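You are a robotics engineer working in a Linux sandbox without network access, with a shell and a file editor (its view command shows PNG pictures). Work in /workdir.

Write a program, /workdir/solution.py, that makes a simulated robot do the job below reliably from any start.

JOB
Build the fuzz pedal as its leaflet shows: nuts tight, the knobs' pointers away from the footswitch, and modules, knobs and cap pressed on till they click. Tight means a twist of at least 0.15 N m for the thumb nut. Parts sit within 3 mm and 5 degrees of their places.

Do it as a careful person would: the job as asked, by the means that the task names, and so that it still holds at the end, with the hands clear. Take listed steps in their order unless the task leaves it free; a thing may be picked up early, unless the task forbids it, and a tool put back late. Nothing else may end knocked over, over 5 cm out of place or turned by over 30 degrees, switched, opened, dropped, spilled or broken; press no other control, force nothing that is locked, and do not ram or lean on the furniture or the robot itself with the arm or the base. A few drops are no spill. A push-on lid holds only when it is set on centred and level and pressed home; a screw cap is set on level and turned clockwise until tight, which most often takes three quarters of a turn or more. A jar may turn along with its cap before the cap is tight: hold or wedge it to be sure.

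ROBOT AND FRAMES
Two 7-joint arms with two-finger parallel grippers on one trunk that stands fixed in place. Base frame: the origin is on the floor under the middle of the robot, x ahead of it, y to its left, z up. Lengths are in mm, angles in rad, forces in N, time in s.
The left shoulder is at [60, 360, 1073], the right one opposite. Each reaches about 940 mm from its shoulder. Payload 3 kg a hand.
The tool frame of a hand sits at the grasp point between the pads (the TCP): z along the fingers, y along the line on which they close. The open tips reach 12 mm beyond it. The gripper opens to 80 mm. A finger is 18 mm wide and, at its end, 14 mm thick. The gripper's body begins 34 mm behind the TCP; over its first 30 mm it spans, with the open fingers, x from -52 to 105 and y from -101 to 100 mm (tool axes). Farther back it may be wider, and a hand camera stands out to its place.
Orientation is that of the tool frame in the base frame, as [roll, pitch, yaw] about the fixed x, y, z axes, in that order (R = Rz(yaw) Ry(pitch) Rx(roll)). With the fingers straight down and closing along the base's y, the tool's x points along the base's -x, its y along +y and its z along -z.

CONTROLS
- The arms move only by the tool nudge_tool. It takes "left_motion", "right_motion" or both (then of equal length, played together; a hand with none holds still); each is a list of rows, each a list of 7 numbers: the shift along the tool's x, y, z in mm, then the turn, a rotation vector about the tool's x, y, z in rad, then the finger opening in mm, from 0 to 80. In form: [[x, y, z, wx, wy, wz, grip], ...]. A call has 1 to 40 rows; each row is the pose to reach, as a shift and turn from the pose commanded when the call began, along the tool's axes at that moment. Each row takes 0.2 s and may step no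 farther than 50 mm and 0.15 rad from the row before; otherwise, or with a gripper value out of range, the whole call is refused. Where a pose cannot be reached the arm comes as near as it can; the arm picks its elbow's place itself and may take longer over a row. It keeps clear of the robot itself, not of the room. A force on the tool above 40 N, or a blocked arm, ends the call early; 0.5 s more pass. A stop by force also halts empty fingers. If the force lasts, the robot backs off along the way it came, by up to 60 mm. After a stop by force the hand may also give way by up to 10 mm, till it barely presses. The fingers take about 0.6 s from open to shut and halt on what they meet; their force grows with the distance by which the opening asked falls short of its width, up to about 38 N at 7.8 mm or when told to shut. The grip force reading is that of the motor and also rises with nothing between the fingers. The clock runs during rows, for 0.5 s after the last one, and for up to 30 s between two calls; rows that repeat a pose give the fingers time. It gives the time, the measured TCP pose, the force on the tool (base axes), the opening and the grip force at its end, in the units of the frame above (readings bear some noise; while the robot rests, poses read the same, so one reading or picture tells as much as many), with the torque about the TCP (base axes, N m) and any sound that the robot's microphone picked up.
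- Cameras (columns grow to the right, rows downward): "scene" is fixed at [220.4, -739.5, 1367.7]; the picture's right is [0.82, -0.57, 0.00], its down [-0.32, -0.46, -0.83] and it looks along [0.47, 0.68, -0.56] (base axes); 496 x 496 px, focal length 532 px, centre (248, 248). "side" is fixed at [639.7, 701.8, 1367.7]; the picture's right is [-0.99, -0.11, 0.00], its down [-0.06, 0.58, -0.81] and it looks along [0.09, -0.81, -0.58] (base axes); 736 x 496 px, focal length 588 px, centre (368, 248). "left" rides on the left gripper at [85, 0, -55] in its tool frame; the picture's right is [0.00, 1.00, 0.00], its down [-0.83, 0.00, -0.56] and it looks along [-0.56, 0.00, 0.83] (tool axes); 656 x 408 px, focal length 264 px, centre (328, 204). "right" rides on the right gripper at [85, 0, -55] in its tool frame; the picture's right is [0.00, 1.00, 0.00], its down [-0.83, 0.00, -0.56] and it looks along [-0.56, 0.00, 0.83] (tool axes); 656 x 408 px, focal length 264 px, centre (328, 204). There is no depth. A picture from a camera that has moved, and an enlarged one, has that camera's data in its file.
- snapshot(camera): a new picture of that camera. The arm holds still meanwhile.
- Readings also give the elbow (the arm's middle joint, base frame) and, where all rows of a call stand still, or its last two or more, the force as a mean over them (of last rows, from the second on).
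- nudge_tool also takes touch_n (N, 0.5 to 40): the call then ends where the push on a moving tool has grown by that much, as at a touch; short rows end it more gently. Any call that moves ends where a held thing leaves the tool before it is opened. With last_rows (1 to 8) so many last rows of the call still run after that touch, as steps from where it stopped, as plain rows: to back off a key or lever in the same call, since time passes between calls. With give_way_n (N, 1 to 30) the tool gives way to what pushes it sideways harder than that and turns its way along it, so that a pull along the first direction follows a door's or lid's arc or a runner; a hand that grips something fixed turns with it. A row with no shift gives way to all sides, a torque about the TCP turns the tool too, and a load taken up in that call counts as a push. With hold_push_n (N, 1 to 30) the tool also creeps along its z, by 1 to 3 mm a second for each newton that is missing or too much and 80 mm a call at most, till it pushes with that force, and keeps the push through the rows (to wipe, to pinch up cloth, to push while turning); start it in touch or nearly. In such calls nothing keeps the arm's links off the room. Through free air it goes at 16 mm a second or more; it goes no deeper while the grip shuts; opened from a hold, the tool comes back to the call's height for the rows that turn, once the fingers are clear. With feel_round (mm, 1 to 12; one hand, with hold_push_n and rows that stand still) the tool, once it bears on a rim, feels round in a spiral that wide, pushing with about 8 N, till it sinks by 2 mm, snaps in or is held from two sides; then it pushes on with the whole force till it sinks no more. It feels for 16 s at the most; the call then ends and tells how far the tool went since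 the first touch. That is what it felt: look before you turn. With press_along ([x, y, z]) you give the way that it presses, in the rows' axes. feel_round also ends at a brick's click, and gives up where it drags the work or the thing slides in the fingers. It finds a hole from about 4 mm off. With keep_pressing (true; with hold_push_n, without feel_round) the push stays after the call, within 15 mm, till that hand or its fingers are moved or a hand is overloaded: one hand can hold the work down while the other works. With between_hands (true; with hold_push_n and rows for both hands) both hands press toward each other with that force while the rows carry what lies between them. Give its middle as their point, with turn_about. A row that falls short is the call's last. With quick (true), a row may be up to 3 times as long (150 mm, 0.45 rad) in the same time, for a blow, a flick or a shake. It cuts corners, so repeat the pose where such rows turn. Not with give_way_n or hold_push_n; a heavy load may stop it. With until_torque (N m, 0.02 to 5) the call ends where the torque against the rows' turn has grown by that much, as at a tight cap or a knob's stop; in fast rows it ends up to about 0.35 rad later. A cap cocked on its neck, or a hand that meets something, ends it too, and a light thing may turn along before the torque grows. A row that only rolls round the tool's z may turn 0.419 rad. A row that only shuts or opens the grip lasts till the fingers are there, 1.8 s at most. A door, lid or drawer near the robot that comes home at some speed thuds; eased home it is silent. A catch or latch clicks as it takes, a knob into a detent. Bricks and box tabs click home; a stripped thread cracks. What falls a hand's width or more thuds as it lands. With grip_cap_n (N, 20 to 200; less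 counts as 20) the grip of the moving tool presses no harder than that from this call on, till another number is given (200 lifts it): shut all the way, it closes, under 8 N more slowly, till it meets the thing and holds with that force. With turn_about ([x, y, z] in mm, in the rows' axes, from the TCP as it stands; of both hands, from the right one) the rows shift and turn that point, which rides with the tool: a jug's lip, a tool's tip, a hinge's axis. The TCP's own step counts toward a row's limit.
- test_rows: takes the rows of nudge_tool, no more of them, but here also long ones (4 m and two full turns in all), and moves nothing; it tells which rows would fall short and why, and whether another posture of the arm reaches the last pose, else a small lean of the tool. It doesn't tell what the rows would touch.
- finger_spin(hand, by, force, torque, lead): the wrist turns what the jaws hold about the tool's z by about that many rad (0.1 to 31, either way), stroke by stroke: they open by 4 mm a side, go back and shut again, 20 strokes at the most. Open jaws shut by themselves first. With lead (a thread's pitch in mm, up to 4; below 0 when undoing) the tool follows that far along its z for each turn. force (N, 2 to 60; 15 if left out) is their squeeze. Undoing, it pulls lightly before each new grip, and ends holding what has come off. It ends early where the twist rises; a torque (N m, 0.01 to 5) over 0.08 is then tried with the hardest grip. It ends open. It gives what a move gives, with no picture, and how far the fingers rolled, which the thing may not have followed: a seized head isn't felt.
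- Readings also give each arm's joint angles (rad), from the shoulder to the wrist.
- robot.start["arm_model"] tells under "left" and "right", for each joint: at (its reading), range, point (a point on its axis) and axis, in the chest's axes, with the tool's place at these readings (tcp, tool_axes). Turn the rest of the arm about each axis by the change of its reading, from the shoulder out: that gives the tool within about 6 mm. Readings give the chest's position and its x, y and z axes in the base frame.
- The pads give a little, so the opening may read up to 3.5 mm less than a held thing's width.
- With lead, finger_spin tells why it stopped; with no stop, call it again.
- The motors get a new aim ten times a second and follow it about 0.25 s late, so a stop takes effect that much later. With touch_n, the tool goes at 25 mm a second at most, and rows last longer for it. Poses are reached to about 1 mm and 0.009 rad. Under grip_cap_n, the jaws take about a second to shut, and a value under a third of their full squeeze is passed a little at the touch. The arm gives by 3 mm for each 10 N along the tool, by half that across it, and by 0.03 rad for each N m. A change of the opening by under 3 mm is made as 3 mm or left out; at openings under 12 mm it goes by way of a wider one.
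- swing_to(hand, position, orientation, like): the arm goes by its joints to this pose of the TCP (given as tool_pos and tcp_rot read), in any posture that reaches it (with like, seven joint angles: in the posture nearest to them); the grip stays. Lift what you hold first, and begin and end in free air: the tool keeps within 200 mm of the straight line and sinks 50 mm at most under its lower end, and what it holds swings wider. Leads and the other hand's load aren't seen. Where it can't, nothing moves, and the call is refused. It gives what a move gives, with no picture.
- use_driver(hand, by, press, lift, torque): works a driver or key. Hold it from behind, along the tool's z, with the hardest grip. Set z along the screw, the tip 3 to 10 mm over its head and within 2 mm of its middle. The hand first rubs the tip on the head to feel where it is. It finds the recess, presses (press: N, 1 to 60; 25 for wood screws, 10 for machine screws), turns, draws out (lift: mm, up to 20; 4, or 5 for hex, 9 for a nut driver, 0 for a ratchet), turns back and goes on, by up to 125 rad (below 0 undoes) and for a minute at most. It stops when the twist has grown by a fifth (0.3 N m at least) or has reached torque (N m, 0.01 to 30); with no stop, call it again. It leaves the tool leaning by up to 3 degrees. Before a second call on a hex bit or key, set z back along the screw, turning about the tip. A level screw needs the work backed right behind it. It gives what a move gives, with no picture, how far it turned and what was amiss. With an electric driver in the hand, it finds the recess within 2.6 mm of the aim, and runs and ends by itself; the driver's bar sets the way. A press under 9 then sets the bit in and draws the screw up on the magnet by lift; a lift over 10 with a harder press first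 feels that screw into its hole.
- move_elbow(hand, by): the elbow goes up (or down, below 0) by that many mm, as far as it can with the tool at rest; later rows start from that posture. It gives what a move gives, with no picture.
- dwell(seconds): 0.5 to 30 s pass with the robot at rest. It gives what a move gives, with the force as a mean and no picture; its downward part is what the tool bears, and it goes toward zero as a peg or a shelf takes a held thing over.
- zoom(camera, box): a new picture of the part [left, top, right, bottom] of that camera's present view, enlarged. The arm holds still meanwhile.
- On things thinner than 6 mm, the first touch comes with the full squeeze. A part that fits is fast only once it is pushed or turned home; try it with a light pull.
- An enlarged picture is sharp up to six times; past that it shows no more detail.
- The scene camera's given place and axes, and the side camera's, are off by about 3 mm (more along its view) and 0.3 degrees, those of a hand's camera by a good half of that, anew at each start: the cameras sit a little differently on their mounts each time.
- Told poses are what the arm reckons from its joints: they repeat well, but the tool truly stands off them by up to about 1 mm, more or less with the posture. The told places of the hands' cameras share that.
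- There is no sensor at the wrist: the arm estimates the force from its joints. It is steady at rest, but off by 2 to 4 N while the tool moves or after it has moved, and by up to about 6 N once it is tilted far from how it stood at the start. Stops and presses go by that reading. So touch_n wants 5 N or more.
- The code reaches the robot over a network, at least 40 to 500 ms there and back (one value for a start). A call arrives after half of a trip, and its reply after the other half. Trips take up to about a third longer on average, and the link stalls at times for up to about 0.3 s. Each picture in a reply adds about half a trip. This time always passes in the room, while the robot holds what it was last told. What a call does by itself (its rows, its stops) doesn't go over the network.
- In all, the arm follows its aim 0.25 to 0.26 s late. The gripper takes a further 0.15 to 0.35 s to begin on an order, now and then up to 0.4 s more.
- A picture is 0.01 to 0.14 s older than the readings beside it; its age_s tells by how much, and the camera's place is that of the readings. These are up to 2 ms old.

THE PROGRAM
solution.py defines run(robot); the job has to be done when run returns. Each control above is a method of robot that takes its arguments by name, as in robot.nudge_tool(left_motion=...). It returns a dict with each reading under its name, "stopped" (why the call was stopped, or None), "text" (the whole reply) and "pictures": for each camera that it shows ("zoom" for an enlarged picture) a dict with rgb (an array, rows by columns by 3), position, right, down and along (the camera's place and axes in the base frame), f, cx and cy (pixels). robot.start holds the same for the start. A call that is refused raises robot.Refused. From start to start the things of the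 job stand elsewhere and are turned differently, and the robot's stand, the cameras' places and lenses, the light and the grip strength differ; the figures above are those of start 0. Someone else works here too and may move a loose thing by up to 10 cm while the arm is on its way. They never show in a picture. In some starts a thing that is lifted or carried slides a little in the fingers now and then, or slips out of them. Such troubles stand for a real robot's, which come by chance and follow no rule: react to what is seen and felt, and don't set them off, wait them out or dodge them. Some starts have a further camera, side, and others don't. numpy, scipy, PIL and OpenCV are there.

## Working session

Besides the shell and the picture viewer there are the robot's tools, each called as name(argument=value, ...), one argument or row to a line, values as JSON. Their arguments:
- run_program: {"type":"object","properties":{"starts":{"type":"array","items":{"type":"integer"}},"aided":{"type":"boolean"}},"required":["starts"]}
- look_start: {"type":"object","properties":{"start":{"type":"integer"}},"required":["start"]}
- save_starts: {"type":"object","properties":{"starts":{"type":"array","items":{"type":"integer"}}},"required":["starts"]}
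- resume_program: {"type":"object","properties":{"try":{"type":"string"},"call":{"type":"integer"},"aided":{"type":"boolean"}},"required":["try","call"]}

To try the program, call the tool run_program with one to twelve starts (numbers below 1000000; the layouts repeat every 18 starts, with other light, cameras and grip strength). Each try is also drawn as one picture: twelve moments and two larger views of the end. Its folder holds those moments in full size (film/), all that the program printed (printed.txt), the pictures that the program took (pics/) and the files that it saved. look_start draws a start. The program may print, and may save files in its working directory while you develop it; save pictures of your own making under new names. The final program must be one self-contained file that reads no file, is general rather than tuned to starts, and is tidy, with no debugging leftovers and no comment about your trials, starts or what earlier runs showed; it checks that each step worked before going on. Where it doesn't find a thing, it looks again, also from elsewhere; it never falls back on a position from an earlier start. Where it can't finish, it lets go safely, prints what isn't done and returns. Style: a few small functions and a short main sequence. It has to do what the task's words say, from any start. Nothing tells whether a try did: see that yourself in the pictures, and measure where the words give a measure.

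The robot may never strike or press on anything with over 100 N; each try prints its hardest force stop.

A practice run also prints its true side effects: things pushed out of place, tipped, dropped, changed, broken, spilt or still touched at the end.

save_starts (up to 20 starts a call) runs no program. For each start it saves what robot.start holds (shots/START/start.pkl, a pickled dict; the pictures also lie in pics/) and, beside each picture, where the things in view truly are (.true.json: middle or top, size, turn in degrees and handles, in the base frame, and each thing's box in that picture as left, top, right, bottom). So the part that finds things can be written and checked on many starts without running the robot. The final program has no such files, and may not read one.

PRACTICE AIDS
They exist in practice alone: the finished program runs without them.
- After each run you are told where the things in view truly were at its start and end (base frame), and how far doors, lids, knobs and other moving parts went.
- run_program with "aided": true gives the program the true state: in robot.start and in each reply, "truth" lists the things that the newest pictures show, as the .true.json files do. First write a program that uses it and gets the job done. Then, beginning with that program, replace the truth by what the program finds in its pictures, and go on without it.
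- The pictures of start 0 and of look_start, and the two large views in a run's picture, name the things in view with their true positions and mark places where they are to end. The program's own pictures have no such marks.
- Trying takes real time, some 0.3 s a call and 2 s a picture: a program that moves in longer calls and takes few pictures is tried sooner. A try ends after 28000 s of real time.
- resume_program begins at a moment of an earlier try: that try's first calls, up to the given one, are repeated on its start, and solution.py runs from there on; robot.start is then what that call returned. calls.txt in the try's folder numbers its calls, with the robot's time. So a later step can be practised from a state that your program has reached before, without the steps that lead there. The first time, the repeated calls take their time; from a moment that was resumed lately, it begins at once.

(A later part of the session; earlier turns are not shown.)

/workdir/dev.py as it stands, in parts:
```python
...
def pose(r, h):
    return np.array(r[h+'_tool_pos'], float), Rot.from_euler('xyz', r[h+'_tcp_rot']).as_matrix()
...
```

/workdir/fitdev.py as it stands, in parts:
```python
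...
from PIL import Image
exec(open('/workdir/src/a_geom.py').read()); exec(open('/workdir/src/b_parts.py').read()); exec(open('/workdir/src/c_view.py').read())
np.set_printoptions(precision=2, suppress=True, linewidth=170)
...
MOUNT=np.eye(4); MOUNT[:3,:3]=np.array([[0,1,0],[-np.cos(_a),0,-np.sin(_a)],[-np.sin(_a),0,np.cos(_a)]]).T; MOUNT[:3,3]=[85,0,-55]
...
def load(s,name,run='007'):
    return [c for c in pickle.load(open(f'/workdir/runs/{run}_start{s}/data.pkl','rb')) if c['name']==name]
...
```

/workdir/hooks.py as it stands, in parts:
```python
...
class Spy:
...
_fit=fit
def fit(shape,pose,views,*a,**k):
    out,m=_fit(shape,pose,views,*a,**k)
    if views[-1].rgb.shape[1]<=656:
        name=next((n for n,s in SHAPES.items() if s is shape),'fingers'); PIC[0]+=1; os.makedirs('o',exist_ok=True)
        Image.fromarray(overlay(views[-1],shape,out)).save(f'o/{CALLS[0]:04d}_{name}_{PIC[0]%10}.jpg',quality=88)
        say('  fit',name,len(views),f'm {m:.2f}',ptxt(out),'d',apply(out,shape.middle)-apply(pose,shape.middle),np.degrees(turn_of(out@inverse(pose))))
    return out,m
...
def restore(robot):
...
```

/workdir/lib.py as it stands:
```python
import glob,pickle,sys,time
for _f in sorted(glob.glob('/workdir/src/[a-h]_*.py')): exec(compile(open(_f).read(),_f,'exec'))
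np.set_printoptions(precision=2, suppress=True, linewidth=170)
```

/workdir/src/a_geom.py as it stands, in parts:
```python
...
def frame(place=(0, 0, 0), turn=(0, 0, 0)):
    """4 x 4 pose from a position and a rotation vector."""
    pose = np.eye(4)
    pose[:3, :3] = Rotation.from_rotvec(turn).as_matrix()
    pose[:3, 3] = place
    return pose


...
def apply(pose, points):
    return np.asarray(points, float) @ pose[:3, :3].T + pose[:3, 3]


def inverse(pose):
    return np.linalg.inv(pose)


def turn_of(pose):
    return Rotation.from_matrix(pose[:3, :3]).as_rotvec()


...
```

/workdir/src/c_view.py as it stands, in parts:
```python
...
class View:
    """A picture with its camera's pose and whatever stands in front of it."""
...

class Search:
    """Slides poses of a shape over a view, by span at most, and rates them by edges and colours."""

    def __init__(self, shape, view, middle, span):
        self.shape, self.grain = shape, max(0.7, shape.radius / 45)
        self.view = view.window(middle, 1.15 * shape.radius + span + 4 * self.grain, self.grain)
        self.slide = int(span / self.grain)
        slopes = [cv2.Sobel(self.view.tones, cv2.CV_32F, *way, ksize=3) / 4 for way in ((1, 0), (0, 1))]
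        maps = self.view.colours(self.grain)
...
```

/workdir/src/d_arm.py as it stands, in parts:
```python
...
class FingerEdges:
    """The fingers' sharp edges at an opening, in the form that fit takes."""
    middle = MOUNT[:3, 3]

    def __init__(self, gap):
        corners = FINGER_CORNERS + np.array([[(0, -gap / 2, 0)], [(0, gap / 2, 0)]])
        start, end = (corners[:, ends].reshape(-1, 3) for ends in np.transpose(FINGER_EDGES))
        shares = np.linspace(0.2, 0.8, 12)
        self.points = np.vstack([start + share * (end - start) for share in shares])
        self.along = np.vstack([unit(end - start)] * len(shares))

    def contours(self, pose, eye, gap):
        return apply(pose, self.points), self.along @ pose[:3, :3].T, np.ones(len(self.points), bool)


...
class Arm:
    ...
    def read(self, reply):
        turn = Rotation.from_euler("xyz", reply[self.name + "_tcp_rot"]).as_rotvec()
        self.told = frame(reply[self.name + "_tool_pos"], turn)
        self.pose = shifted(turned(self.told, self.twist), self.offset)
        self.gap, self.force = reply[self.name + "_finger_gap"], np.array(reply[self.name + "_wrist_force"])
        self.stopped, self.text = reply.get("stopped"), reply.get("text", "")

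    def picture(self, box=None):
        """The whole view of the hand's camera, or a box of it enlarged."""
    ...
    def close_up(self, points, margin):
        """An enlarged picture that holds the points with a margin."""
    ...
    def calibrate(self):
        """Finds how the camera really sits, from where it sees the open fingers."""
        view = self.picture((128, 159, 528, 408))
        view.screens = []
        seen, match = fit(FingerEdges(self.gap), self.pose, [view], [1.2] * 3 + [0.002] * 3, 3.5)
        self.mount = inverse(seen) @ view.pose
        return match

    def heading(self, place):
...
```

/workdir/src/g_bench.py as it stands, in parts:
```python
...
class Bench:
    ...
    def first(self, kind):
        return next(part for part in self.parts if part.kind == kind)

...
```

View /workdir/v/m.jpg

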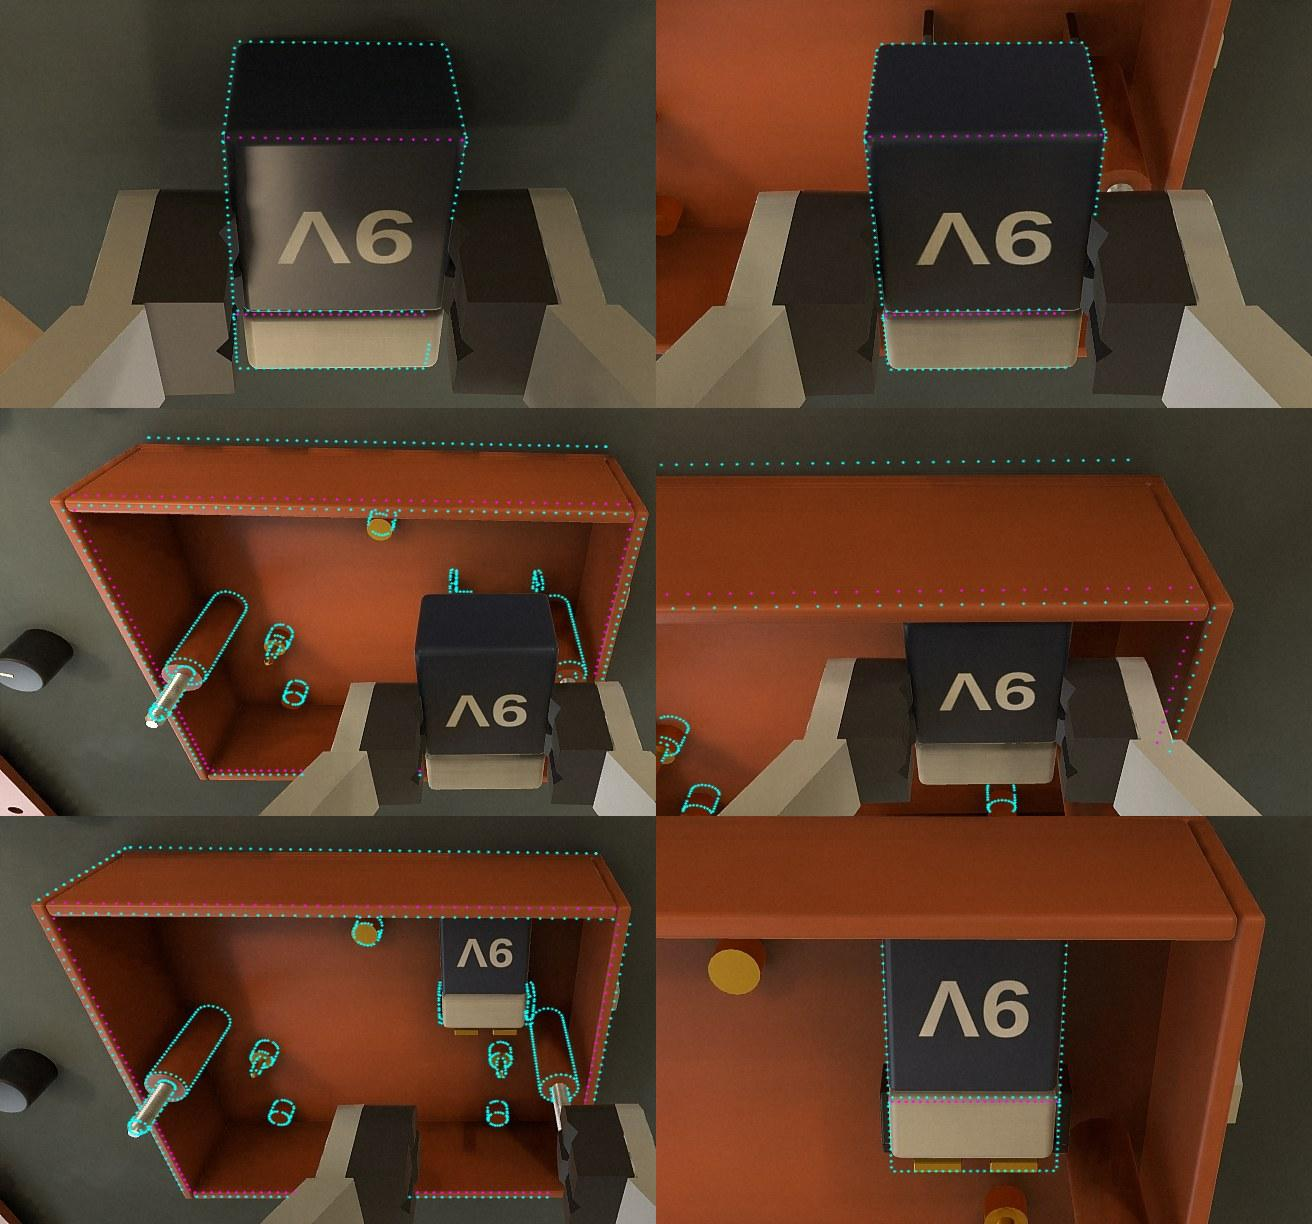

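View /workdir/v/m2.jpg

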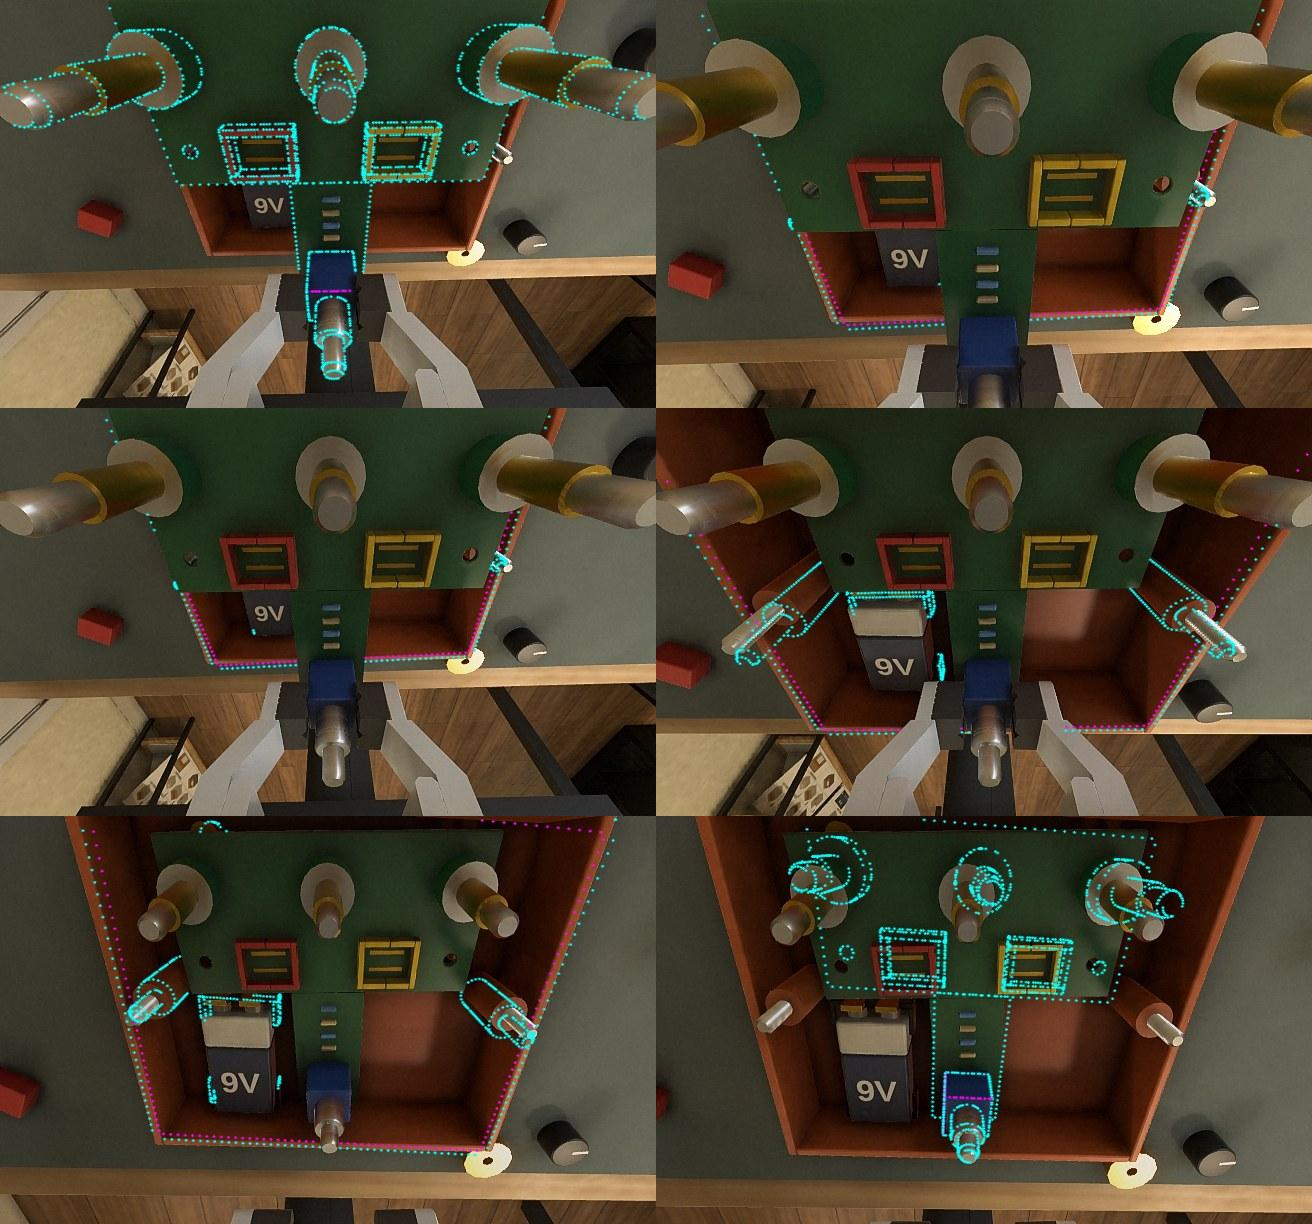

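```bash
cd /workdir; cat > t_cal.py <<'E'
exec(open('/workdir/lib.py').read())
import json
for f in sorted(glob.glob('cp/*.pkl')):
    st=pickle.load(open(f,'rb'))
    for a in st['arms']:
        print(f,a['name'],'offset',a['offset'],'in tool',a['pose'][:3,:3].T@a['offset'],'twist',a['twist']*1000,'mount',a['mount'][:3,3],turn_of(inverse(MOUNT)@a['mount'])*1000)
for n in (0,2,6):
    s=pickle.load(open(f'shots/{n}/start.pkl','rb'))
    for name in ('left','right'):
        p=s['pictures'][name]
        told=frame(s[name+'_tool_pos'],Rotation.from_euler('xyz',s[name+'_tcp_rot']).as_rotvec())
        cam=frame(p['position'],Rotation.from_matrix(np.transpose([p[k] for k in ('right','down','along')])).as_rotvec())
        m=inverse(told)@cam
        print(n,name,m[:3,3],turn_of(inverse(MOUNT)@m)*1000,p['f'],p['cx'],p['cy'])
print(pickle.load(open('fing.pkl','rb')))
E
python t_cal.py 2>&1 | cut -c1-250 | head -60; cat fing.py | head -70
```

```text
cp/battery_97_161.1.pkl left offset [-0.34 -0.07 -0.92] in tool [ 0.32 -0.08  0.92] twist [-0.92 -0.73 -0.68] mount [ 85.42   0.13 -55.25] [-0.29 -0.33 -1.4 ]
cp/battery_97_161.1.pkl right offset [-0.76 -0.35 -0.92] in tool [0.6  0.58 0.92] twist [-1.05 -0.52 -0.09] mount [ 85.01   0.13 -55.24] [-0.1   0.29  0.61]
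cp/board_122_198.9.pkl left offset [ 1.22 -0.07 -1.01] in tool [1.22 0.09 1.01] twist [ 0.78 -0.44  1.23] mount [ 85.42   0.13 -55.25] [-0.29 -0.33 -1.4 ]
cp/board_122_198.9.pkl right offset [-0.76 -0.35 -0.92] in tool [0.6  0.58 0.92] twist [-1.05 -0.52 -0.09] mount [ 85.01   0.13 -55.24] [-0.1   0.29  0.61]
cp/cleared_57_100.0.pkl left offset [ 0.99 -0.13 -0.39] in tool [-0.48  0.87  0.39] twist [ 0.21 -1.39  0.41] mount [ 85.42   0.13 -55.25] [-0.29 -0.33 -1.4 ]
cp/cleared_57_100.0.pkl right offset [-0.83 -0.34 -0.54] in tool [-0.51  0.73  0.54] twist [-0.87 -0.98  0.7 ] mount [ 85.01   0.13 -55.24] [-0.1   0.29  0.61]
cp/dragged_71_122.9.pkl left offset [ 0.99 -0.13 -0.39] in tool [-0.48  0.87  0.39] twist [ 0.21 -1.39  0.41] mount [ 85.42   0.13 -55.25] [-0.29 -0.33 -1.4 ]
cp/dragged_71_122.9.pkl right offset [-0.76 -0.35 -0.92] in tool [0.35 0.76 0.92] twist [-1.05 -0.52 -0.09] mount [ 85.01   0.13 -55.24] [-0.1   0.29  0.61]
0 left [ 84.7   -0.11 -54.9 ] [-0.71 -2.26  2.78] 263.9 328.0 204.0
0 right [ 86.   -0.3 -54.5] [ 0.34 -1.72  2.67] 263.9 328.0 204.0
2 left [ 85.21   0.15 -54.33] [-0.35  0.47 -1.35] 263.9 328.0 204.0
2 right [ 86.11  -0.61 -54.33] [-1.13  0.69 -1.44] 263.9 328.0 204.0
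6 left [ 85.59  -0.24 -55.07] [1.51 1.43 0.54] 263.9 328.0 204.0
6 right [ 84.51   0.6  -54.83] [ 1.52  0.69 -1.56] 263.9 328.0 204.0
(array([[[  9.  , -13.9 ,   9.17],
        [  9.  ,  -8.86,   9.55],
        [  9.  ,  -8.95,  -6.07],
        [  9.  , -14.05,  -6.07],
        [  9.  , -15.43,  -6.2 ],
        [ 10.  , -21.48, -16.81],
        [  9.  ,  -7.27,  -6.46],
        [ -9.  ,  -7.27,  -6.5 ]],

       [[  9.  ,  14.22,   9.33],
        [  9.  ,   9.09,   9.59],
        [  9.  ,   9.23,  -6.18],
        [  9.  ,  14.31,  -6.19],
        [  9.  ,  15.65,  -6.01],
        [ 10.  ,  21.51, -16.39],
        [  9.  ,   7.39,  -6.57],
        [ -9.  ,   7.37,  -6.57]]]), {(0, 'left'): array([ 0.34, -1.24,  1.99,  0.  ,  0.  ,  0.  ]), (0, 'right'): array([ 0.47, -0.27, -0.32, -0.  ,  0.  , -0.  ]), (1, 'left'): array([-0.55, -0.97,  0.44,  0.  , -0.  , -0.  ]), (1, 'right'): array
exec(open('/workdir/fitdev.py').read())
c=load(0,'fingers')[4]; v=View(c,MOUNT.copy())
def bp(x,y,X):
    px=np.array([(x-853)/1.3,(y-530)/1.3]); s=(px-v.centre)/v.f; d=MOUNT[:3,:2]@s+MOUNT[:3,2]; p=v.eye+d*(X-v.eye[0])/d[0]; p[1]-=np.sign(p[1])*15; return p
# tip outer, tip inner, step inner, step outer, shoulder, upper outer, pad corner near, pad corner far
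Q=np.array([[bp(1044,678,9),bp(1083,678,9),bp(1060,790,9),bp(1012,790,9),bp(996,792,9),bp(900,891,10),bp(1055,792,9),bp(1087,875,-9)],
            [bp(1513,680,9),bp(1473,679,9),bp(1497,791,9),bp(1546,791,9),bp(1561,793,9),bp(1656,888,10),bp(1503,792,9),bp(1469,874,-9)]])
print(Q); Q0=Q.copy()
SEG=[(0,1),(1,2),(3,0),(4,5),(6,7)]
pics=[]
for s in (0,6,7):
    for c in load(s,'fingers'): pics.append(((s,c['hand']),View(c,MOUNT.copy()),c['gap']))
for s in range(18):
    d=pickle.load(open(f'shots/{s}/start.pkl','rb'))
    for h in ('left','right'): pics.append(((s,h),View(d['pictures'][h],MOUNT.copy()),d[h+'_finger_gap']))
keys=sorted({p[0] for p in pics}); M={k:np.zeros(6) for k in keys}
def points(Q,gap):
    P=[];T=[]
    for f in (0,1):
        for a,b in SEG:
            n=4 if a==0 else 8
            for t in np.linspace(.2,.8,n): P.append(Q[f,a]*(1-t)+Q[f,b]*t+[0,(2*f-1)*gap/2,0]); T.append(unit(Q[f,b]-Q[f,a]))
    return np.array(P),np.array(T)
for it,reach in enumerate((3,3,2,1.5,1,1,.7,.7,.5,.5,.5)):
    N=48+6*len(keys); H=np.zeros((N,N)); g=np.zeros(N); rs=[]
    for k,v,gap in pics:
        v.pose=MOUNT@frame(M[k][:3],M[k][3:]); v.eye=v.pose[:3,3]
        P,T=points(Q,gap); px=v.project(P); n=unit(v.project(P+.1*T)-px)[:,::-1]*(1,-1); sc=v.scale(np.zeros(3))
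        off,con=v.edge_offsets(px,n,max(2,reach*sc)); off/=sc
        w=np.clip(con/.2,0,1)*v.shows(P)/(1+(off/(reach*.3))**2)/0.15; rs.append(np.median(np.abs(off)))
        d=lambda W:((v.project(W)-px)*n).sum(1)/sc
        J=np.zeros((len(P),N)); i0=48+6*keys.index(k)
        for i,e in enumerate([1e-2]*3+[1e-4]*3): J[:,i0+i]=-d(apply(v.pose@frame(*np.split(np.eye(6)[i]*e,2))@inverse(v.pose),P))/e
        if it>=2:
          for i in range(48): J[:,i]=d(points(Q+np.eye(48)[i].reshape(2,8,3)*.01,gap)[0])/.01
        A=J*w[:,None]; H+=A.T@A; g+=A.T@(off*w)
    s=np.r_[[1.5]*48,([.9]*3+[.002]*3)*len(keys)]; cur=np.r_[(Q-Q0).ravel(),np.concatenate([M[k] for k in keys])]
    x=np.linalg.solve(H+np.diag(1/s**2),g-cur/s**2); Q=Q+x[:48].reshape(2,8,3)
    for i,k in enumerate(keys): M[k]+=x[48+6*i:54+6*i]
    print(it,np.mean(rs).round(3),np.max(rs).round(3))
print(Q); A=np.array(list(M.values())); print('mean',A.mean(0)*[1,1,1,1e3,1e3,1e3],'sd',A.std(0)*[1,1,1,1e3,1e3,1e3])
m0=pickle.load(open('dims.pkl','rb'))[0]
for k in m0: print(k,M[k]*[1,1,1,1e3,1e3,1e3],m0[k]*[1,1,1,1e3,1e3,1e3])
pickle.dump((Q,M),open('fing.pkl','wb'))
```

```bash
cd /workdir; ls runs/011_start2/pics | head -30; cat runs/011_start2/pics/*_zoom.json | head -c 1200; echo; head -20 runs/011_start2/printed.txt | cut -c1-200; python - <<'E'
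import pickle,numpy as np
np.set_printoptions(precision=2,suppress=True)
Q,M=pickle.load(open('/workdir/fing.pkl','rb'))
for k in M: print(k,M[k]*[1,1,1,1e3,1e3,1e3])
E
```

```text
000_left.json
000_left.png
000_right.json
000_right.png
000_scene.json
000_scene.png
000_side.json
000_side.png
005_zoom.json
005_zoom.png
006_left.json
006_left.png
007_zoom.json
007_zoom.png
008_zoom.json
008_zoom.png
009_zoom.json
009_zoom.png
010_zoom.json
010_zoom.png
016_zoom.json
016_zoom.png
017_right.json
017_right.png
018_zoom.json
018_zoom.png
019_zoom.json
019_zoom.png
020_zoom.json
020_zoom.png
{"position": [680.7, 239.7, 1152.9], "right": [-0.001, -1.0, 0.0024], "down": [-1.0, 0.001, -0.0032], "along": [0.0032, -0.0024, -1.0], "f": 432.5, "cx": 328.0, "cy": 73.7, "age_s": 0.043}{"position": [680.7, 239.8, 1152.9], "right": [-0.0006, -1.0, 0.0026], "down": [-1.0, 0.0006, -0.0032], "along": [0.0032, -0.0026, -1.0], "f": 703.9, "cx": 656.0, "cy": 472.0, "age_s": 0.016}{"position": [680.7, 239.8, 1152.9], "right": [-0.0006, -1.0, 0.0026], "down": [-1.0, 0.0006, -0.0032], "along": [0.0032, -0.0026, -1.0], "f": 703.9, "cx": 0.0, "cy": 472.0, "age_s": 0.046}{"position": [680.7, 239.8, 1152.9], "right": [-0.0006, -1.0, 0.0026], "down": [-1.0, 0.0006, -0.0032], "along": [0.0032, -0.0026, -1.0], "f": 703.9, "cx": 656.0, "cy": 64.0, "age_s": 0.032}{"position": [680.7, 239.8, 1152.9], "right": [-0.0006, -1.0, 0.0026], "down": [-1.0, 0.0006, -0.0032], "along": [0.0032, -0.0026, -1.0], "f": 703.9, "cx": 0.0, "cy": 64.0, "age_s": 0.042}{"position": [678.6, -240.0, 1152.9], "right": [-0.0015, -1.0, 0.0053], "down": [-1.0, 0.0015, -0.0022], "along": [0.0022, -0.0053, -1.0], "f": 432.5, "cx": 328.0, "cy": 73.7, "age_s": 0.034}{"position": [678.6, -240.0, 1153.0], "right": [-0.0017, -1.0, 
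[1 1s]     l 3 [579.9 203.5 996.2] e [-0.1  0.3  0. ] [0. 0. 0.] F [ 0.1  0.2 -0.3] g 80.0 80.0  
[2 6s]     l 20 [ 624.2  230.6 1043.9] e [-0.22  0.06  0.44] [-0.  4.  2.] F [-0.5 -0.3 -0.3] g 80.0 80.0  
[3 8s]     l 9 [ 640.4  239.7 1059.6] e [ 0.4 -0.3 -0.4] [-3.  1. -2.] F [-1.4  0.7  0.4] g 80.0 80.0  
[4 8s]   fit fingers 1 m 1.00 [ 641.52  239.67 1059.02] yaw 179.4 lean 145.5 d [-0.2   0.13 -0.44] [-0.02 -0.02 -0.08]
[10 11s]     r 3 [ 511.  -195.2 1023.3] e [0. 0. 0.] [ 0.  0. -0.] F [ 0.2 -0.3 -0.2] g 80.0 80.0  
[11 16s]     r 20 [ 606.8 -228.1 1050.5] e [0.24 0.29 0.01] [1. 0. 2.] F [-0.9  0.  -2.3] g 80.0 80.0  
[12 18s]     r 9 [ 639.9 -239.9 1060.2] e [-0.1  0.1  0.2] [-5.  2. -2.] F [-0.4  0.9 -1.1] g 80.0 80.0  
[13 18s]   fit fingers 1 m 1.00 [ 639.64 -240.3  1059.31] yaw 179.0 lean 145.6 d [ 0.13  0.13 -0.2 ] [ 0.02 -0.01  0.03]
[18 18s] SURVEY mat [754.61 -14.94 748.41] yaw 0.0 lean 0.0
[18 18s]    case [809.5  -15.   776.41] yaw 0.1 lean 0.2
[18 18s]    lid [ 823.39 -259.7   769.98] yaw 0.1 lean 0.7
[18 18s]    board [789.21 345.56 770.49] yaw -160.2 lean 0.2
[18 18s]    battery [643.08 304.98 756.7 ] yaw -115.7 lean 0.5
[18 18s]    red [637.22 154.97 755.44] yaw 58.0 lean 89.9
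[18 18s]    yellow [753.22 201.99 754.69] yaw 159.8 lean 90.1
[18 18s]    nut [ 685.76 -250.95  753.76] yaw -7.9 lean 0.0
[18 18s]    nut [622.54 -60.67 755.19] yaw 14.0 lean 0.2
[18 18s]    cap [ 613.94 -351.81  753.72] yaw 5.8 lean 0.1
[18 18s]    knob [ 735.97 -380.47  753.7 ] yaw -57.7 lean 0.4
[18 18s]    knob [ 611.87 -125.55  756.79] yaw -84.7 lean 0.2
(0, 'left') [ 0.34 -1.24  1.99  0.58  0.42  1.05]
(0, 'right') [ 0.47 -0.27 -0.32 -0.84  0.03 -2.07]
(1, 'left') [-0.55 -0.97  0.44  0.41 -0.87 -1.73]
(1, 'right') [-0.11 -0.82 -2.42 -0.43  0.66  2.96]
(2, 'left') [ 1.08  0.28 -2.32 -0.72  1.06  1.19]
(2, 'right') [-0.24  2.21  0.64 -0.96  0.66  2.01]
(3, 'left') [ 1.05 -0.06 -2.56  0.18 -0.12 -1.18]
(3, 'right') [ 0.28  0.29 -0.49  0.52  0.81  1.69]
(4, 'left') [-0.59  2.22 -3.2  -1.31 -0.46 -0.14]
(4, 'right') [ 0.69  0.73 -0.99 -0.78 -0.51 -2.98]
(5, 'left') [ 0.81  0.08  1.18  0.1  -0.22 -1.65]
(5, 'right') [ 1.02 -0.11 -0.24  0.24  0.43  0.  ]
(6, 'left') [ 0.96  0.18 -1.11  0.24 -0.09  0.38]
(6, 'right') [ 0.19 -2.26  0.78  1.58  1.97  3.53]
(7, 'left') [-1.92 -0.74  0.88  0.15 -0.8   0.94]
(7, 'right') [ 0.45  1.2  -2.73 -0.11  1.34  0.37]
(8, 'left') [ 0.04  0.93  0.79 -0.42 -0.16 -0.65]
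(8, 'right') [ 0.21  1.72 -0.9  -0.84 -0.01 -1.03]
(9, 'left') [-1.19 -0.65 -0.15  0.4  -1.21 -1.03]
(9, 'right') [ 0.61 -1.87  0.82  0.09  0.04 -0.74]
(10, 'left') [ 0.34  1.02  2.21 -0.22 -0.42 -1.19]
(10, 'right') [ 0.86 -0.21  2.11  0.83  0.85 -0.83]
(11, 'left') [-1.64 -0.07  1.45  0.19 -1.8  -1.83]
(11, 'right') [0.03 0.95 3.76 0.59 1.18 2.33]
(12, 'left') [ 0.79  0.82 -1.04 -0.35 -0.85 -1.61]
(12, 'right') [-0.53 -0.55 -1.84 -0.16  0.16  0.12]
(13, 'left') [-0.28  1.05  3.51  0.75 -0.42 -0.1 ]
(13, 'right') [ 0.04 -1.09 -0.24  0.44  0.64  1.68]
(14, 'left') [-1.41  0.53 -0.58 -1.29 -1.74 -1.86]
(14, 'right') [-0.08  0.76  2.7   1.04  0.59  1.53]
(15, 'left') [-0.81 -0.24 -0.08 -0.03 -0.08  2.31]
(15, 'right') [-0.43  0.42  1.82  0.4  -0.31 -0.27]
(16, 'left') [-0.55 -0.31 -0.06  0.16  0.59  2.36]
(16, 'right') [-0.08 -0.7  -1.87 -0.34 -0.53 -2.23]
(17, 'left') [-1.78 -0.51 -0.21 -0.85 -1.47 -0.23]
(17, 'right') [ 0.2  -0.55 -0.71  0.22 -0.19 -0.57]
```

```bash
cd /workdir; cat > t_cal.py <<'E'
exec(open('/workdir/lib.py').read())
import json
from PIL import Image
def cal(rgb,p,gap=80.0):
    v=View(rgb,p['f'],(p['cx']-.5,p['cy']-.5),MOUNT.copy(),np.full(3,60.))
    seen,m=fit(FingerEdges(gap),np.eye(4),[v],[1.2]*3+[0.002]*3,3.5)
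    mount=inverse(seen)@MOUNT; d=inverse(MOUNT)@mount
    return d[:3,3],turn_of(d)*1000,round(m,2)
for f in ('runs/011_start2/pics/000_left','runs/011_start2/pics/005_zoom','runs/011_start2/pics/006_left','runs/011_start2/pics/000_right','runs/011_start2/pics/016_zoom','runs/011_start2/pics/017_right','shots/2/pics/000_left','shots/2/pics/000_right','shots/0/pics/000_left','runs/007_start0/pics/000_left','runs/006_start0/pics/000_left','start0/pics/000_left'):
    try: print(f,*cal(np.array(Image.open(f+'.png').convert('RGB')),json.load(open(f+'.json'))))
    except Exception as e: print(f,e)
E
python t_cal.py; ls shots/2 shots/2/pics; ls runs/013_start2/pics | head
```

```text
runs/011_start2/pics/000_left [-0.04 -0.24  0.09] [0.26 0.36 1.01] 1.0
runs/011_start2/pics/005_zoom [ 0.13 -0.2  -0.44] [-0.29 -0.33 -1.4 ] 1.0
runs/011_start2/pics/006_left [-0.02 -0.11 -0.3 ] [-0.13  0.28  0.49] 1.0
runs/011_start2/pics/000_right [-0.2  -0.71 -1.08] [-0.35  1.52  5.  ] 1.0
runs/011_start2/pics/016_zoom [ 0.13  0.13 -0.2 ] [-0.1   0.29  0.61] 1.0
runs/011_start2/pics/017_right [0.01 0.19 0.53] [-0.06 -0.33 -1.15] 1.0
shots/2/pics/000_left [-0.04 -0.24  0.09] [0.26 0.36 1.01] 1.0
shots/2/pics/000_right [-0.21 -0.71 -1.08] [-0.36  1.52  5.  ] 1.0
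shots/0/pics/000_left [-0.03  0.13 -0.26] [ 0.5  -1.87 -4.89] 1.0
runs/007_start0/pics/000_left [-0.03  0.13 -0.26] [ 0.5  -1.87 -4.89] 1.0
runs/006_start0/pics/000_left [-0.03  0.13 -0.26] [ 0.5  -1.87 -4.89] 1.0
start0/pics/000_left [ 0.25  0.59 -1.62] [ 1.06 -0.5  -2.01] 1.0
shots/2:
pics
start.pkl

shots/2/pics:
000_left.json
000_left.png
000_left.true.json
000_right.json
000_right.png
000_right.true.json
000_scene.json
000_scene.png
000_scene.true.json
000_side.json
000_side.png
000_side.true.json
091_zoom.json
091_zoom.png
096_zoom.json
096_zoom.png
099_zoom.json
099_zoom.png
104_zoom.json
104_zoom.png
108_zoom.json
108_zoom.png
```

```bash
cd /workdir; sed -i 's/    middle = MOUNT\[:3, 3\]/    middle = np.zeros(3)/' src/d_arm.py; python t_cal.py
```

```text
runs/011_start2/pics/000_left [-1.4   1.82  1.91] [0.4  0.22 0.62] 0.98
runs/011_start2/pics/005_zoom [-1.38  1.81  1.9 ] [ 0.35 -0.06  0.75] 1.0
runs/011_start2/pics/006_left [ 0.12  0.84 -0.67] [-0.46 -0.1  -0.96] 0.57
runs/011_start2/pics/000_right [-0.25  2.27  0.61] [-0.31  0.71  2.  ] 0.85
runs/011_start2/pics/016_zoom [-0.35  2.3   0.66] [0.12 0.76 0.31] 1.0
runs/011_start2/pics/017_right [-0.34  2.46  0.66] [1.11 0.66 0.68] 1.0
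shots/2/pics/000_left [-1.4   1.82  1.91] [0.4  0.22 0.62] 0.98
shots/2/pics/000_right [-0.25  2.27  0.61] [-0.31  0.71  2.  ] 0.85
shots/0/pics/000_left [ 0.34 -1.23  2.11] [0.01 0.28 0.7 ] 0.93
runs/007_start0/pics/000_left [ 0.34 -1.23  2.11] [0.01 0.28 0.7 ] 0.93
runs/006_start0/pics/000_left [ 0.34 -1.23  2.11] [0.01 0.28 0.7 ] 0.93
start0/pics/000_left [ 0.35 -1.23  2.14] [-0.19  0.21  0.63] 0.88
```

```bash
cd /workdir; python - <<'E'
s=open('src/d_arm.py').read()
s=s.replace('''        seen, match = fit(FingerEdges(self.gap), self.pose, [view], [1.2] * 3 + [0.002] * 3, 3.5)
        self.mount = inverse(seen) @ view.pose
        return match
''','''        guesses = [self.pose @ frame((x, y, 0)) for x in (0, -2, 2) for y in (0, -1.5, 1.5)]
        seen, _ = best_fit(FingerEdges(self.gap), guesses, [view], [2] * 3 + [0.001] * 3, 2.5)
        self.mount = inverse(seen) @ view.pose
''')
open('src/d_arm.py','w').write(s)
s=open('src/c_view.py').read()
s=s.replace('''class Search:''','''def best_fit(shape, guesses, *details):
    return max((fit(shape, guess, *details) for guess in guesses), key=lambda result: result[1])


class Search:''')
open('src/c_view.py','w').write(s)
E
cat > t_cal.py <<'E'
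exec(open('/workdir/lib.py').read())
import json
from PIL import Image
def cal(rgb,p,gap=80.0):
    v=View(rgb,p['f'],(p['cx']-.5,p['cy']-.5),MOUNT.copy(),np.full(3,60.))
    seen,m=best_fit(FingerEdges(gap),[frame((x, y, 0)) for x in (0, -2, 2) for y in (0, -1.5, 1.5)],[v],[2]*3+[0.001]*3,2.5)
    mount=inverse(seen)@MOUNT; d=inverse(MOUNT)@mount
    return d[:3,3],round(m,2)
for n in range(18,36):
    d=glob.glob(f'runs/0*_start{n}')[-1]; d=[x for x in glob.glob(f'runs/0*_start{n}') if '008' not in x][0]
    for h in ('left','right'):
        fs=sorted(glob.glob(f'{d}/pics/*_{h}.png'))
        print(n,h,*[cal(np.array(Image.open(f).convert('RGB')),json.load(open(f[:-3]+'json'))) for f in fs])
E
python t_cal.py | sed 's/array//g; s/np.float64//g'
cat > solution.py <<'E'
exec(open('/workdir/lib.py').read()); exec(open('/workdir/hooks.py').read())
def run(robot):
    robot=Spy(robot); b=restore(robot); L,R=b.arms
    case=b.first('case'); rng=np.random.default_rng(0); rec=[]
    cmd=np.eye(4); R.picture(); P0=R.pose.copy()
    for i in range(30):
        step=frame(rng.normal(size=3)*[(1,1,1),(0.3,0.3,0.3),(0,0,6),(8,8,3),(0,0,1)][i%5])
        if i%10==8: step=step@frame(turn=rng.normal(size=3)*0.02)
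        n=3 if i%5 in(2,3) else 1
        rows=[[*(step[:3,3]*min(1,k/n)),*(turn_of(step)*min(1,k/n)),11.4] for k in range(1,n+1+(2 if i<15 else 0))]
        R.read(robot.nudge_tool(right_motion=[[float(x) for x in r] for r in rows])); cmd=cmd@step; told=R.told.copy()
        v=R.close_up(apply(case.pose,case.shape.corners),5); cam=R.pose.copy()
        p,m=_fit(case.shape,case.pose,[v],[3,3,3,.002,.002,.01],2.0)
        if i==0: case.pose=p
        rec.append((P0@cmd,told,cam,p,m,v.rgb,v.f,v.centre,v.pose))
    pickle.dump(rec,open('rec.pkl','wb'))
E
```

```text
18 left (([-1.2 , -0.31, -1.92]), np.float32(0.99)) (([-1.2 , -0.32, -1.9 ]), np.float32(1.0))
18 right (([ 1.34, -1.67,  0.13]), np.float32(0.94)) (([ 1.29, -1.65,  0.18]), np.float32(1.0))
19 left (([2.62, 2.15, 0.93]), np.float32(0.92)) (([2.56, 2.21, 1.01]), np.float32(1.0))
19 right (([1.45, 0.68, 1.39]), np.float32(0.94)) (([1.4 , 0.73, 1.38]), np.float32(1.0))
20 left (([ 1.3 , -0.4 ,  0.83]), np.float32(1.0)) (([ 1.26, -0.35,  0.91]), np.float32(1.0))
20 right (([ 2.23, -0.03, -0.16]), np.float32(1.0)) (([ 2.15,  0.06, -0.12]), np.float32(1.0))
21 left (([-0.58, -0.57, -2.45]), np.float32(0.91)) (([-0.61, -0.51, -2.29]), np.float32(1.0))
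21 right (([ 0.07,  1.26, -0.35]), np.float32(1.0)) (([ 0.05,  1.41, -0.31]), np.float32(1.0))
22 left (([-0.91,  2.04, -0.43]), np.float32(0.96)) (([-0.96,  2.09, -0.34]), np.float32(1.0))
22 right (([0.21, 0.2 , 2.55]), np.float32(1.0)) (([0.12, 0.3 , 2.58]), np.float32(1.0))
23 left (([-0.3 ,  0.63, -0.  ]), np.float32(0.95)) (([-0.32,  0.72,  0.09]), np.float32(1.0))
23 right (([-0.21,  1.26,  4.89]), np.float32(1.0)) (([-0.3 ,  1.33,  4.95]), np.float32(1.0))
24 left (([-0.3 ,  0.74, -3.5 ]), np.float32(0.99)) (([-0.36,  0.78, -3.51]), np.float32(1.0))
24 right (([ 1.72, -1.22,  0.7 ]), np.float32(0.97)) (([ 1.66, -1.07,  0.76]), np.float32(1.0))
25 left (([-0.63, -1.26, -0.38]), np.float32(1.0)) (([-0.65, -1.18, -0.28]), np.float32(1.0))
25 right (([ 0.82, -1.21,  1.61]), np.float32(0.91)) (([ 0.8 , -1.02,  1.68]), np.float32(1.0))
26 left (([-1.47, -1.44, -0.7 ]), np.float32(0.92)) (([-1.52, -1.34, -0.56]), np.float32(1.0))
26 right (([0.03, 1.25, 2.83]), np.float32(0.98)) (([-0.03,  1.42,  2.9 ]), np.float32(1.0))
27 left (([-0.91, -1.27, -2.63]), np.float32(0.86)) (([-0.94, -1.23, -2.56]), np.float32(1.0))
27 right (([-0.2 , -1.46,  0.45]), np.float32(0.98)) (([-0.26, -1.35,  0.53]), np.float32(1.0))
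28 left (([-0.22, -2.66,  1.82]), np.float32(0.99)) (([-0.26, -2.61,  1.88]), np.float32(1.0))
28 right (([-1.76,  0.98,  4.12]), np.float32(0.91)) (([-1.78,  1.12,  4.27]), np.float32(1.0))
29 left (([ 0.26, -1.12,  1.62]), np.float32(0.98)) (([ 0.24, -1.05,  1.72]), np.float32(1.0))
29 right (([1.47, 0.85, 0.29]), np.float32(1.0)) (([1.43, 0.95, 0.32]), np.float32(1.0))
30 left (([0.35, 0.43, 1.76]), np.float32(0.94)) (([0.33, 0.49, 1.84]), np.float32(1.0))
30 right (([ 0.09, -0.14,  1.58]), np.float32(0.93)) (([ 0.02, -0.02,  1.62]), np.float32(1.0))
31 left (([-2.04,  1.97,  4.21]), np.float32(0.85)) (([-2.11,  1.88,  4.17]), np.float32(1.0))
31 right (([-0.87, -0.6 , -1.75]), np.float32(0.9)) (([-0.92, -0.3 , -1.56]), np.float32(0.93))
32 left (([0.28, 1.84, 0.08]), np.float32(0.99)) (([0.25, 1.9 , 0.13]), np.float32(1.0))
32 right (([-0.32, -0.27,  3.23]), np.float32(0.91)) (([-0.37, -0.12,  3.3 ]), np.float32(1.0))
33 left (([ 0.63, -0.27, -0.58]), np.float32(0.99)) (([ 0.61, -0.17, -0.48]), np.float32(1.0))
33 right (([-1.18, -0.16, -1.65]), np.float32(0.99)) (([-1.25, -0.04, -1.63]), np.float32(1.0))
34 left (([ 1.84, -0.61, -2.84]), np.float32(0.9)) (([ 1.79, -0.58, -2.75]), np.float32(1.0))
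34 right (([-1.75,  1.06, -0.4 ]), np.float32(1.0)) (([-1.88,  1.21, -0.46]), np.float32(1.0))
35 left (([1.38, 1.99, 1.18]), np.float32(0.84)) (([1.34, 1.99, 1.26]), np.float32(1.0))
35 right (([ 0.56,  0.88, -1.44]), np.float32(0.95)) (([ 0.5 ,  1.05, -1.36]), np.float32(1.0))
```

resume_program(
  try="011_start2",
  call=71,
)

```text
start 2: the program ran to its end; ended at 172 s after 61 calls; force stops 0; side effects: none; picture: runs/014_start2/film.png
truly, at the start (base frame, mm): nine volt battery middle [641.0, 305.0, 757.0], turned 154.0 degrees; circuit board middle [788.0, 346.0, 770.0], turned 110.0 degrees; pedal lid middle [823.0, -259.0, 767.0], turned -90.0 degrees; red clipping module middle [635.0, 156.0, 754.0], turned -32.0 degrees; yellow clipping module middle [751.0, 203.0, 754.0], turned 68.0 degrees; thumb nut middle [684.0, -250.0, 754.0], turned 94.0 degrees; thumb nut middle [620.0, -59.0, 754.0], turned 123.0 degrees; pedal knob middle [610.0, -124.0, 756.0], turned -173.0 degrees; pedal knob middle [719.0, -140.0, 756.0], turned 162.0 degrees; pedal knob middle [734.0, -379.0, 756.0], turned -146.0 degrees; footswitch cap middle [612.0, -351.0, 754.0], turned -56.0 degrees; pedal board middle [753.0, -14.0, 748.0], turned -90.0 degrees; pedal case middle [808.0, -14.0, 776.0], turned -90.0 degrees
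truly, at the end (base frame, mm): nine volt battery middle [641.0, 305.0, 757.0], turned 154.0 degrees; circuit board middle [788.0, 346.0, 770.0], turned 110.0 degrees; pedal lid middle [823.0, -259.0, 767.0], turned -90.0 degrees; red clipping module middle [635.0, 156.0, 754.0], turned -32.0 degrees; yellow clipping module middle [751.0, 203.0, 754.0], turned 68.0 degrees; thumb nut middle [684.0, -250.0, 754.0], turned 94.0 degrees; thumb nut middle [601.0, -84.0, 754.0], turned 101.0 degrees; pedal knob middle [610.0, -124.0, 756.0], turned -173.0 degrees; pedal knob middle [719.0, -140.0, 756.0], turned 162.0 degrees; pedal knob middle [734.0, -379.0, 756.0], turned -146.0 degrees; footswitch cap middle [612.0, -351.0, 754.0], turned -56.0 degrees; pedal case middle [691.0, 2.0, 776.0], turned -90.0 degrees; pedal board middle [753.0, -14.0, 748.0], turned -90.0 degrees; pedal leaflet middle [1084.0, 33.0, 873.0], turned -96.0 degrees
```

```bash
cd /workdir; cat > t_mot.py <<'E'
exec(open('/workdir/lib.py').read())
rec=pickle.load(open(sys.argv[1]+'/rec.pkl','rb'))
case=SHAPES['case']; p0=rec[0][3]
rows=[]
for cmd,told,cam,p,m,rgb,f,c,vp in rec:
    v=View(rgb,f,c,vp,np.full(3,60.))
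    p,m=fit(case,p0,[v],[3,3,3,.02,.02,.02],2.0)
    true=p0@inverse(p)@cam   # hand pose according to vision
    d=lambda a:np.r_[(a[:3,3]-true[:3,3]),turn_of(a@inverse(true))*1000]
    rows.append(np.r_[d(cmd),d(told),d(cam),m])
rows=np.array(rows); rows[:,:18]-=np.median(rows[:,:18],axis=0)
np.set_printoptions(precision=2,linewidth=220)
for i,r in enumerate(rows): print(i,r[:3],r[3:6].round(0),'|',r[6:9],r[9:12].round(0),'|',r[12:15],r[15:18].round(0),round(r[18],2))
print(rows.std(0).round(2))
E
python t_mot.py runs/014_start2
```

```text
0 [-0.08  0.04  0.32] [ 1. -0.  0.] | [-0.06 -0.02  0.07] [ 0. -0. -0.] | [0.11 0.19 0.02] [-0. -1. -1.] 0.74
1 [ 0.07 -0.11  0.24] [2. 0. 1.] | [-0.07 -0.14  0.1 ] [ 1. -0.  1.] | [0.11 0.07 0.05] [ 0. -1.  0.] 0.74
2 [ 0.09  0.04 -0.44] [ 1. -1.  0.] | [-0.06  0.01 -0.2 ] [-0. -3. -0.] | [ 0.11  0.03 -0.06] [-1. -1. -1.] 0.72
3 [ 0.25 -0.26  0.22] [-0.  1.  0.] | [ 0.06  0.41 -0.02] [-1. -2. -0.] | [-0.1   0.01 -0.09] [-2. -0. -0.] 0.74
4 [ 0.11 -0.15  0.38] [-0. -1.  0.] | [-0.07  0.03 -0.21] [-1. -3.  0.] | [-0.01  0.14 -0.16] [-2. -2. -0.] 0.75
5 [-0.29  0.22 -0.12] [ 0. -1.  1.] | [ 0.17 -0.14 -0.02] [-0. -1.  0.] | [-0.04  0.08 -0.07] [-1. -2. -0.] 0.74
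6 [-0.56  0.12 -0.1 ] [ 0. -0.  0.] | [ 0.22 -0.01  0.06] [-1. -1.  0.] | [0.01 0.1  0.01] [-1. -1. -0.] 0.74
7 [-0.4   0.15  0.06] [-0.  1.  0.] | [0.08 0.01 0.13] [-1.  1.  0.] | [0.27 0.03 0.08] [-2. -0. -0.] 0.75
8 [ 0.25 -0.28  0.08] [-2. -3. -4.] | [ 0.12 -0.09  0.02] [-0. -1.  1.] | [-0.09 -0.11  0.12] [-1. -0. -0.] 0.7
9 [ 0.34 -0.24  0.34] [-3. -2. -4.] | [0.2  0.05 0.13] [-0. -0.  1.] | [-0.01 -0.17  0.23] [-1.  1. -0.] 0.73
10 [-0.28  0.14 -0.09] [-2. -3. -3.] | [-0.09  0.16  0.15] [ 0. -1. -1.] | [-0.01 -0.27  0.13] [-1.  0.  0.] 0.72
11 [-0.23  0.36 -0.33] [-2. -4. -3.] | [-0.18  0.19  0.04] [-0. -1. -1.] | [-0.   -0.24  0.01] [-1. -0.  0.] 0.71
12 [-0.07 -0.1  -0.01] [-2. -4. -4.] | [-0.03 -0.17  0.04] [-0. -2.  0.] | [-0.04  0.01  0.03] [-1. -2. -0.] 0.73
13 [-0.28 -0.15 -0.03] [-1. -3. -4.] | [ 0.03 -0.31 -0.1 ] [ 1. -1.  0.] | [-0.09  0.07 -0.2 ] [ 0. -0. -0.] 0.68
14 [-0.39 -0.05 -0.01] [-1. -4. -4.] | [ 0.05  0.06 -0.31] [ 1. -2. -1.] | [-0.07 -0.06 -0.23] [ 0. -1. -0.] 0.71
15 [ 0.45 -0.18  0.35] [-1. -1. -3.] | [ 0.53 -0.08  0.29] [ 1.  2. -1.] | [ 0.24 -0.01  0.06] [-0.  2.  0.] 0.66
16 [ 0.47  0.15 -0.09] [-1. -1. -3.] | [ 0.55 -0.01  0.04] [ 1.  1. -1.] | [ 0.25  0.05 -0.08] [-0.  2.  0.] 0.66
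17 [0.16 0.12 0.01] [-1. -2. -3.] | [-0.01  0.13  0.02] [1. 0. 1.] | [0.29 0.1  0.21] [0. 1. 0.] 0.63
18 [-0.19  0.3  -0.29] [1. 0. 0.] | [-0.01 -0.11 -0.21] [2. 0. 0.] | [-0.08 -0.27 -0.15] [ 1.  1. -0.] 0.71
19 [-0.12  0.26  0.05] [1. 1. 0.] | [-0.06 -0.05 -0.23] [-0.  1.  0.] | [-0.03 -0.22 -0.08] [ 0.  1. -0.] 0.72
20 [0.2  0.34 0.49] [ 1.  1. -0.] | [-0.03  0.24 -0.25] [-0.  1. -0.] | [ 0.07 -0.13 -0.01] [-0.  1.  0.] 0.7
21 [ 0.47 -0.22  0.16] [ 1.  1. -0.] | [ 0.24 -0.1  -0.1 ] [ 0.  1. -0.] | [ 0.03 -0.27  0.04] [0. 1. 0.] 0.7
22 [ 0.17  0.31 -0.03] [ 1.  0. -0.] | [ 0.04  0.07 -0.06] [ 0.  0. -0.] | [-0.15 -0.01 -0.13] [ 0. -0. -0.] 0.71
23 [ 0.48 -0.11  0.15] [ 2.  0. -0.] | [-0.12  0.24 -0.06] [ 0. -0. -0.] | [-0.03  0.13 -0.39] [ 0. -0.  0.] 0.69
24 [ 0.43 -0.04 -0.15] [ 1.  2. -0.] | [-0.07  0.21  0.02] [-0.  2. -0.] | [ 0.05  0.12 -0.26] [0. 1. 0.] 0.7
25 [-0.09  0.28 -0.09] [2. 1. 1.] | [-0.02 -0.06 -0.11] [0. 1. 0.] | [ 0.   -0.13  0.02] [1. 1. 0.] 0.72
26 [ 0.07 -0.38 -0.17] [1. 2. 0.] | [ 0.12 -0.12  0.06] [-0.  1. -0.] | [ 0.02 -0.1   0.07] [0. 1. 0.] 0.7
27 [-0.59  0.04  0.28] [1. 1. 0.] | [-0.05 -0.04 -0.17] [-0.  1.  0.] | [0.07 0.07 0.15] [0. 1. 0.] 0.68
28 [-0.16 -0.44  0.56] [-0.  5.  4.] | [ 0.01  0.08 -0.04] [ 1.  1. -1.] | [-0.02 -0.15 -0.04] [0. 1. 1.] 0.68
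29 [-0.28 -0.43 -0.22] [-0.  5.  3.] | [0.14 0.03 0.15] [1. 1. 1.] | [ 0.1  -0.08 -0.02] [0. 1. 0.] 0.69
[0.31 0.23 0.24 1.38 2.22 2.09 0.16 0.15 0.14 0.69 1.29 0.62 0.11 0.14 0.14 0.75 1.06 0.32 0.03]
```

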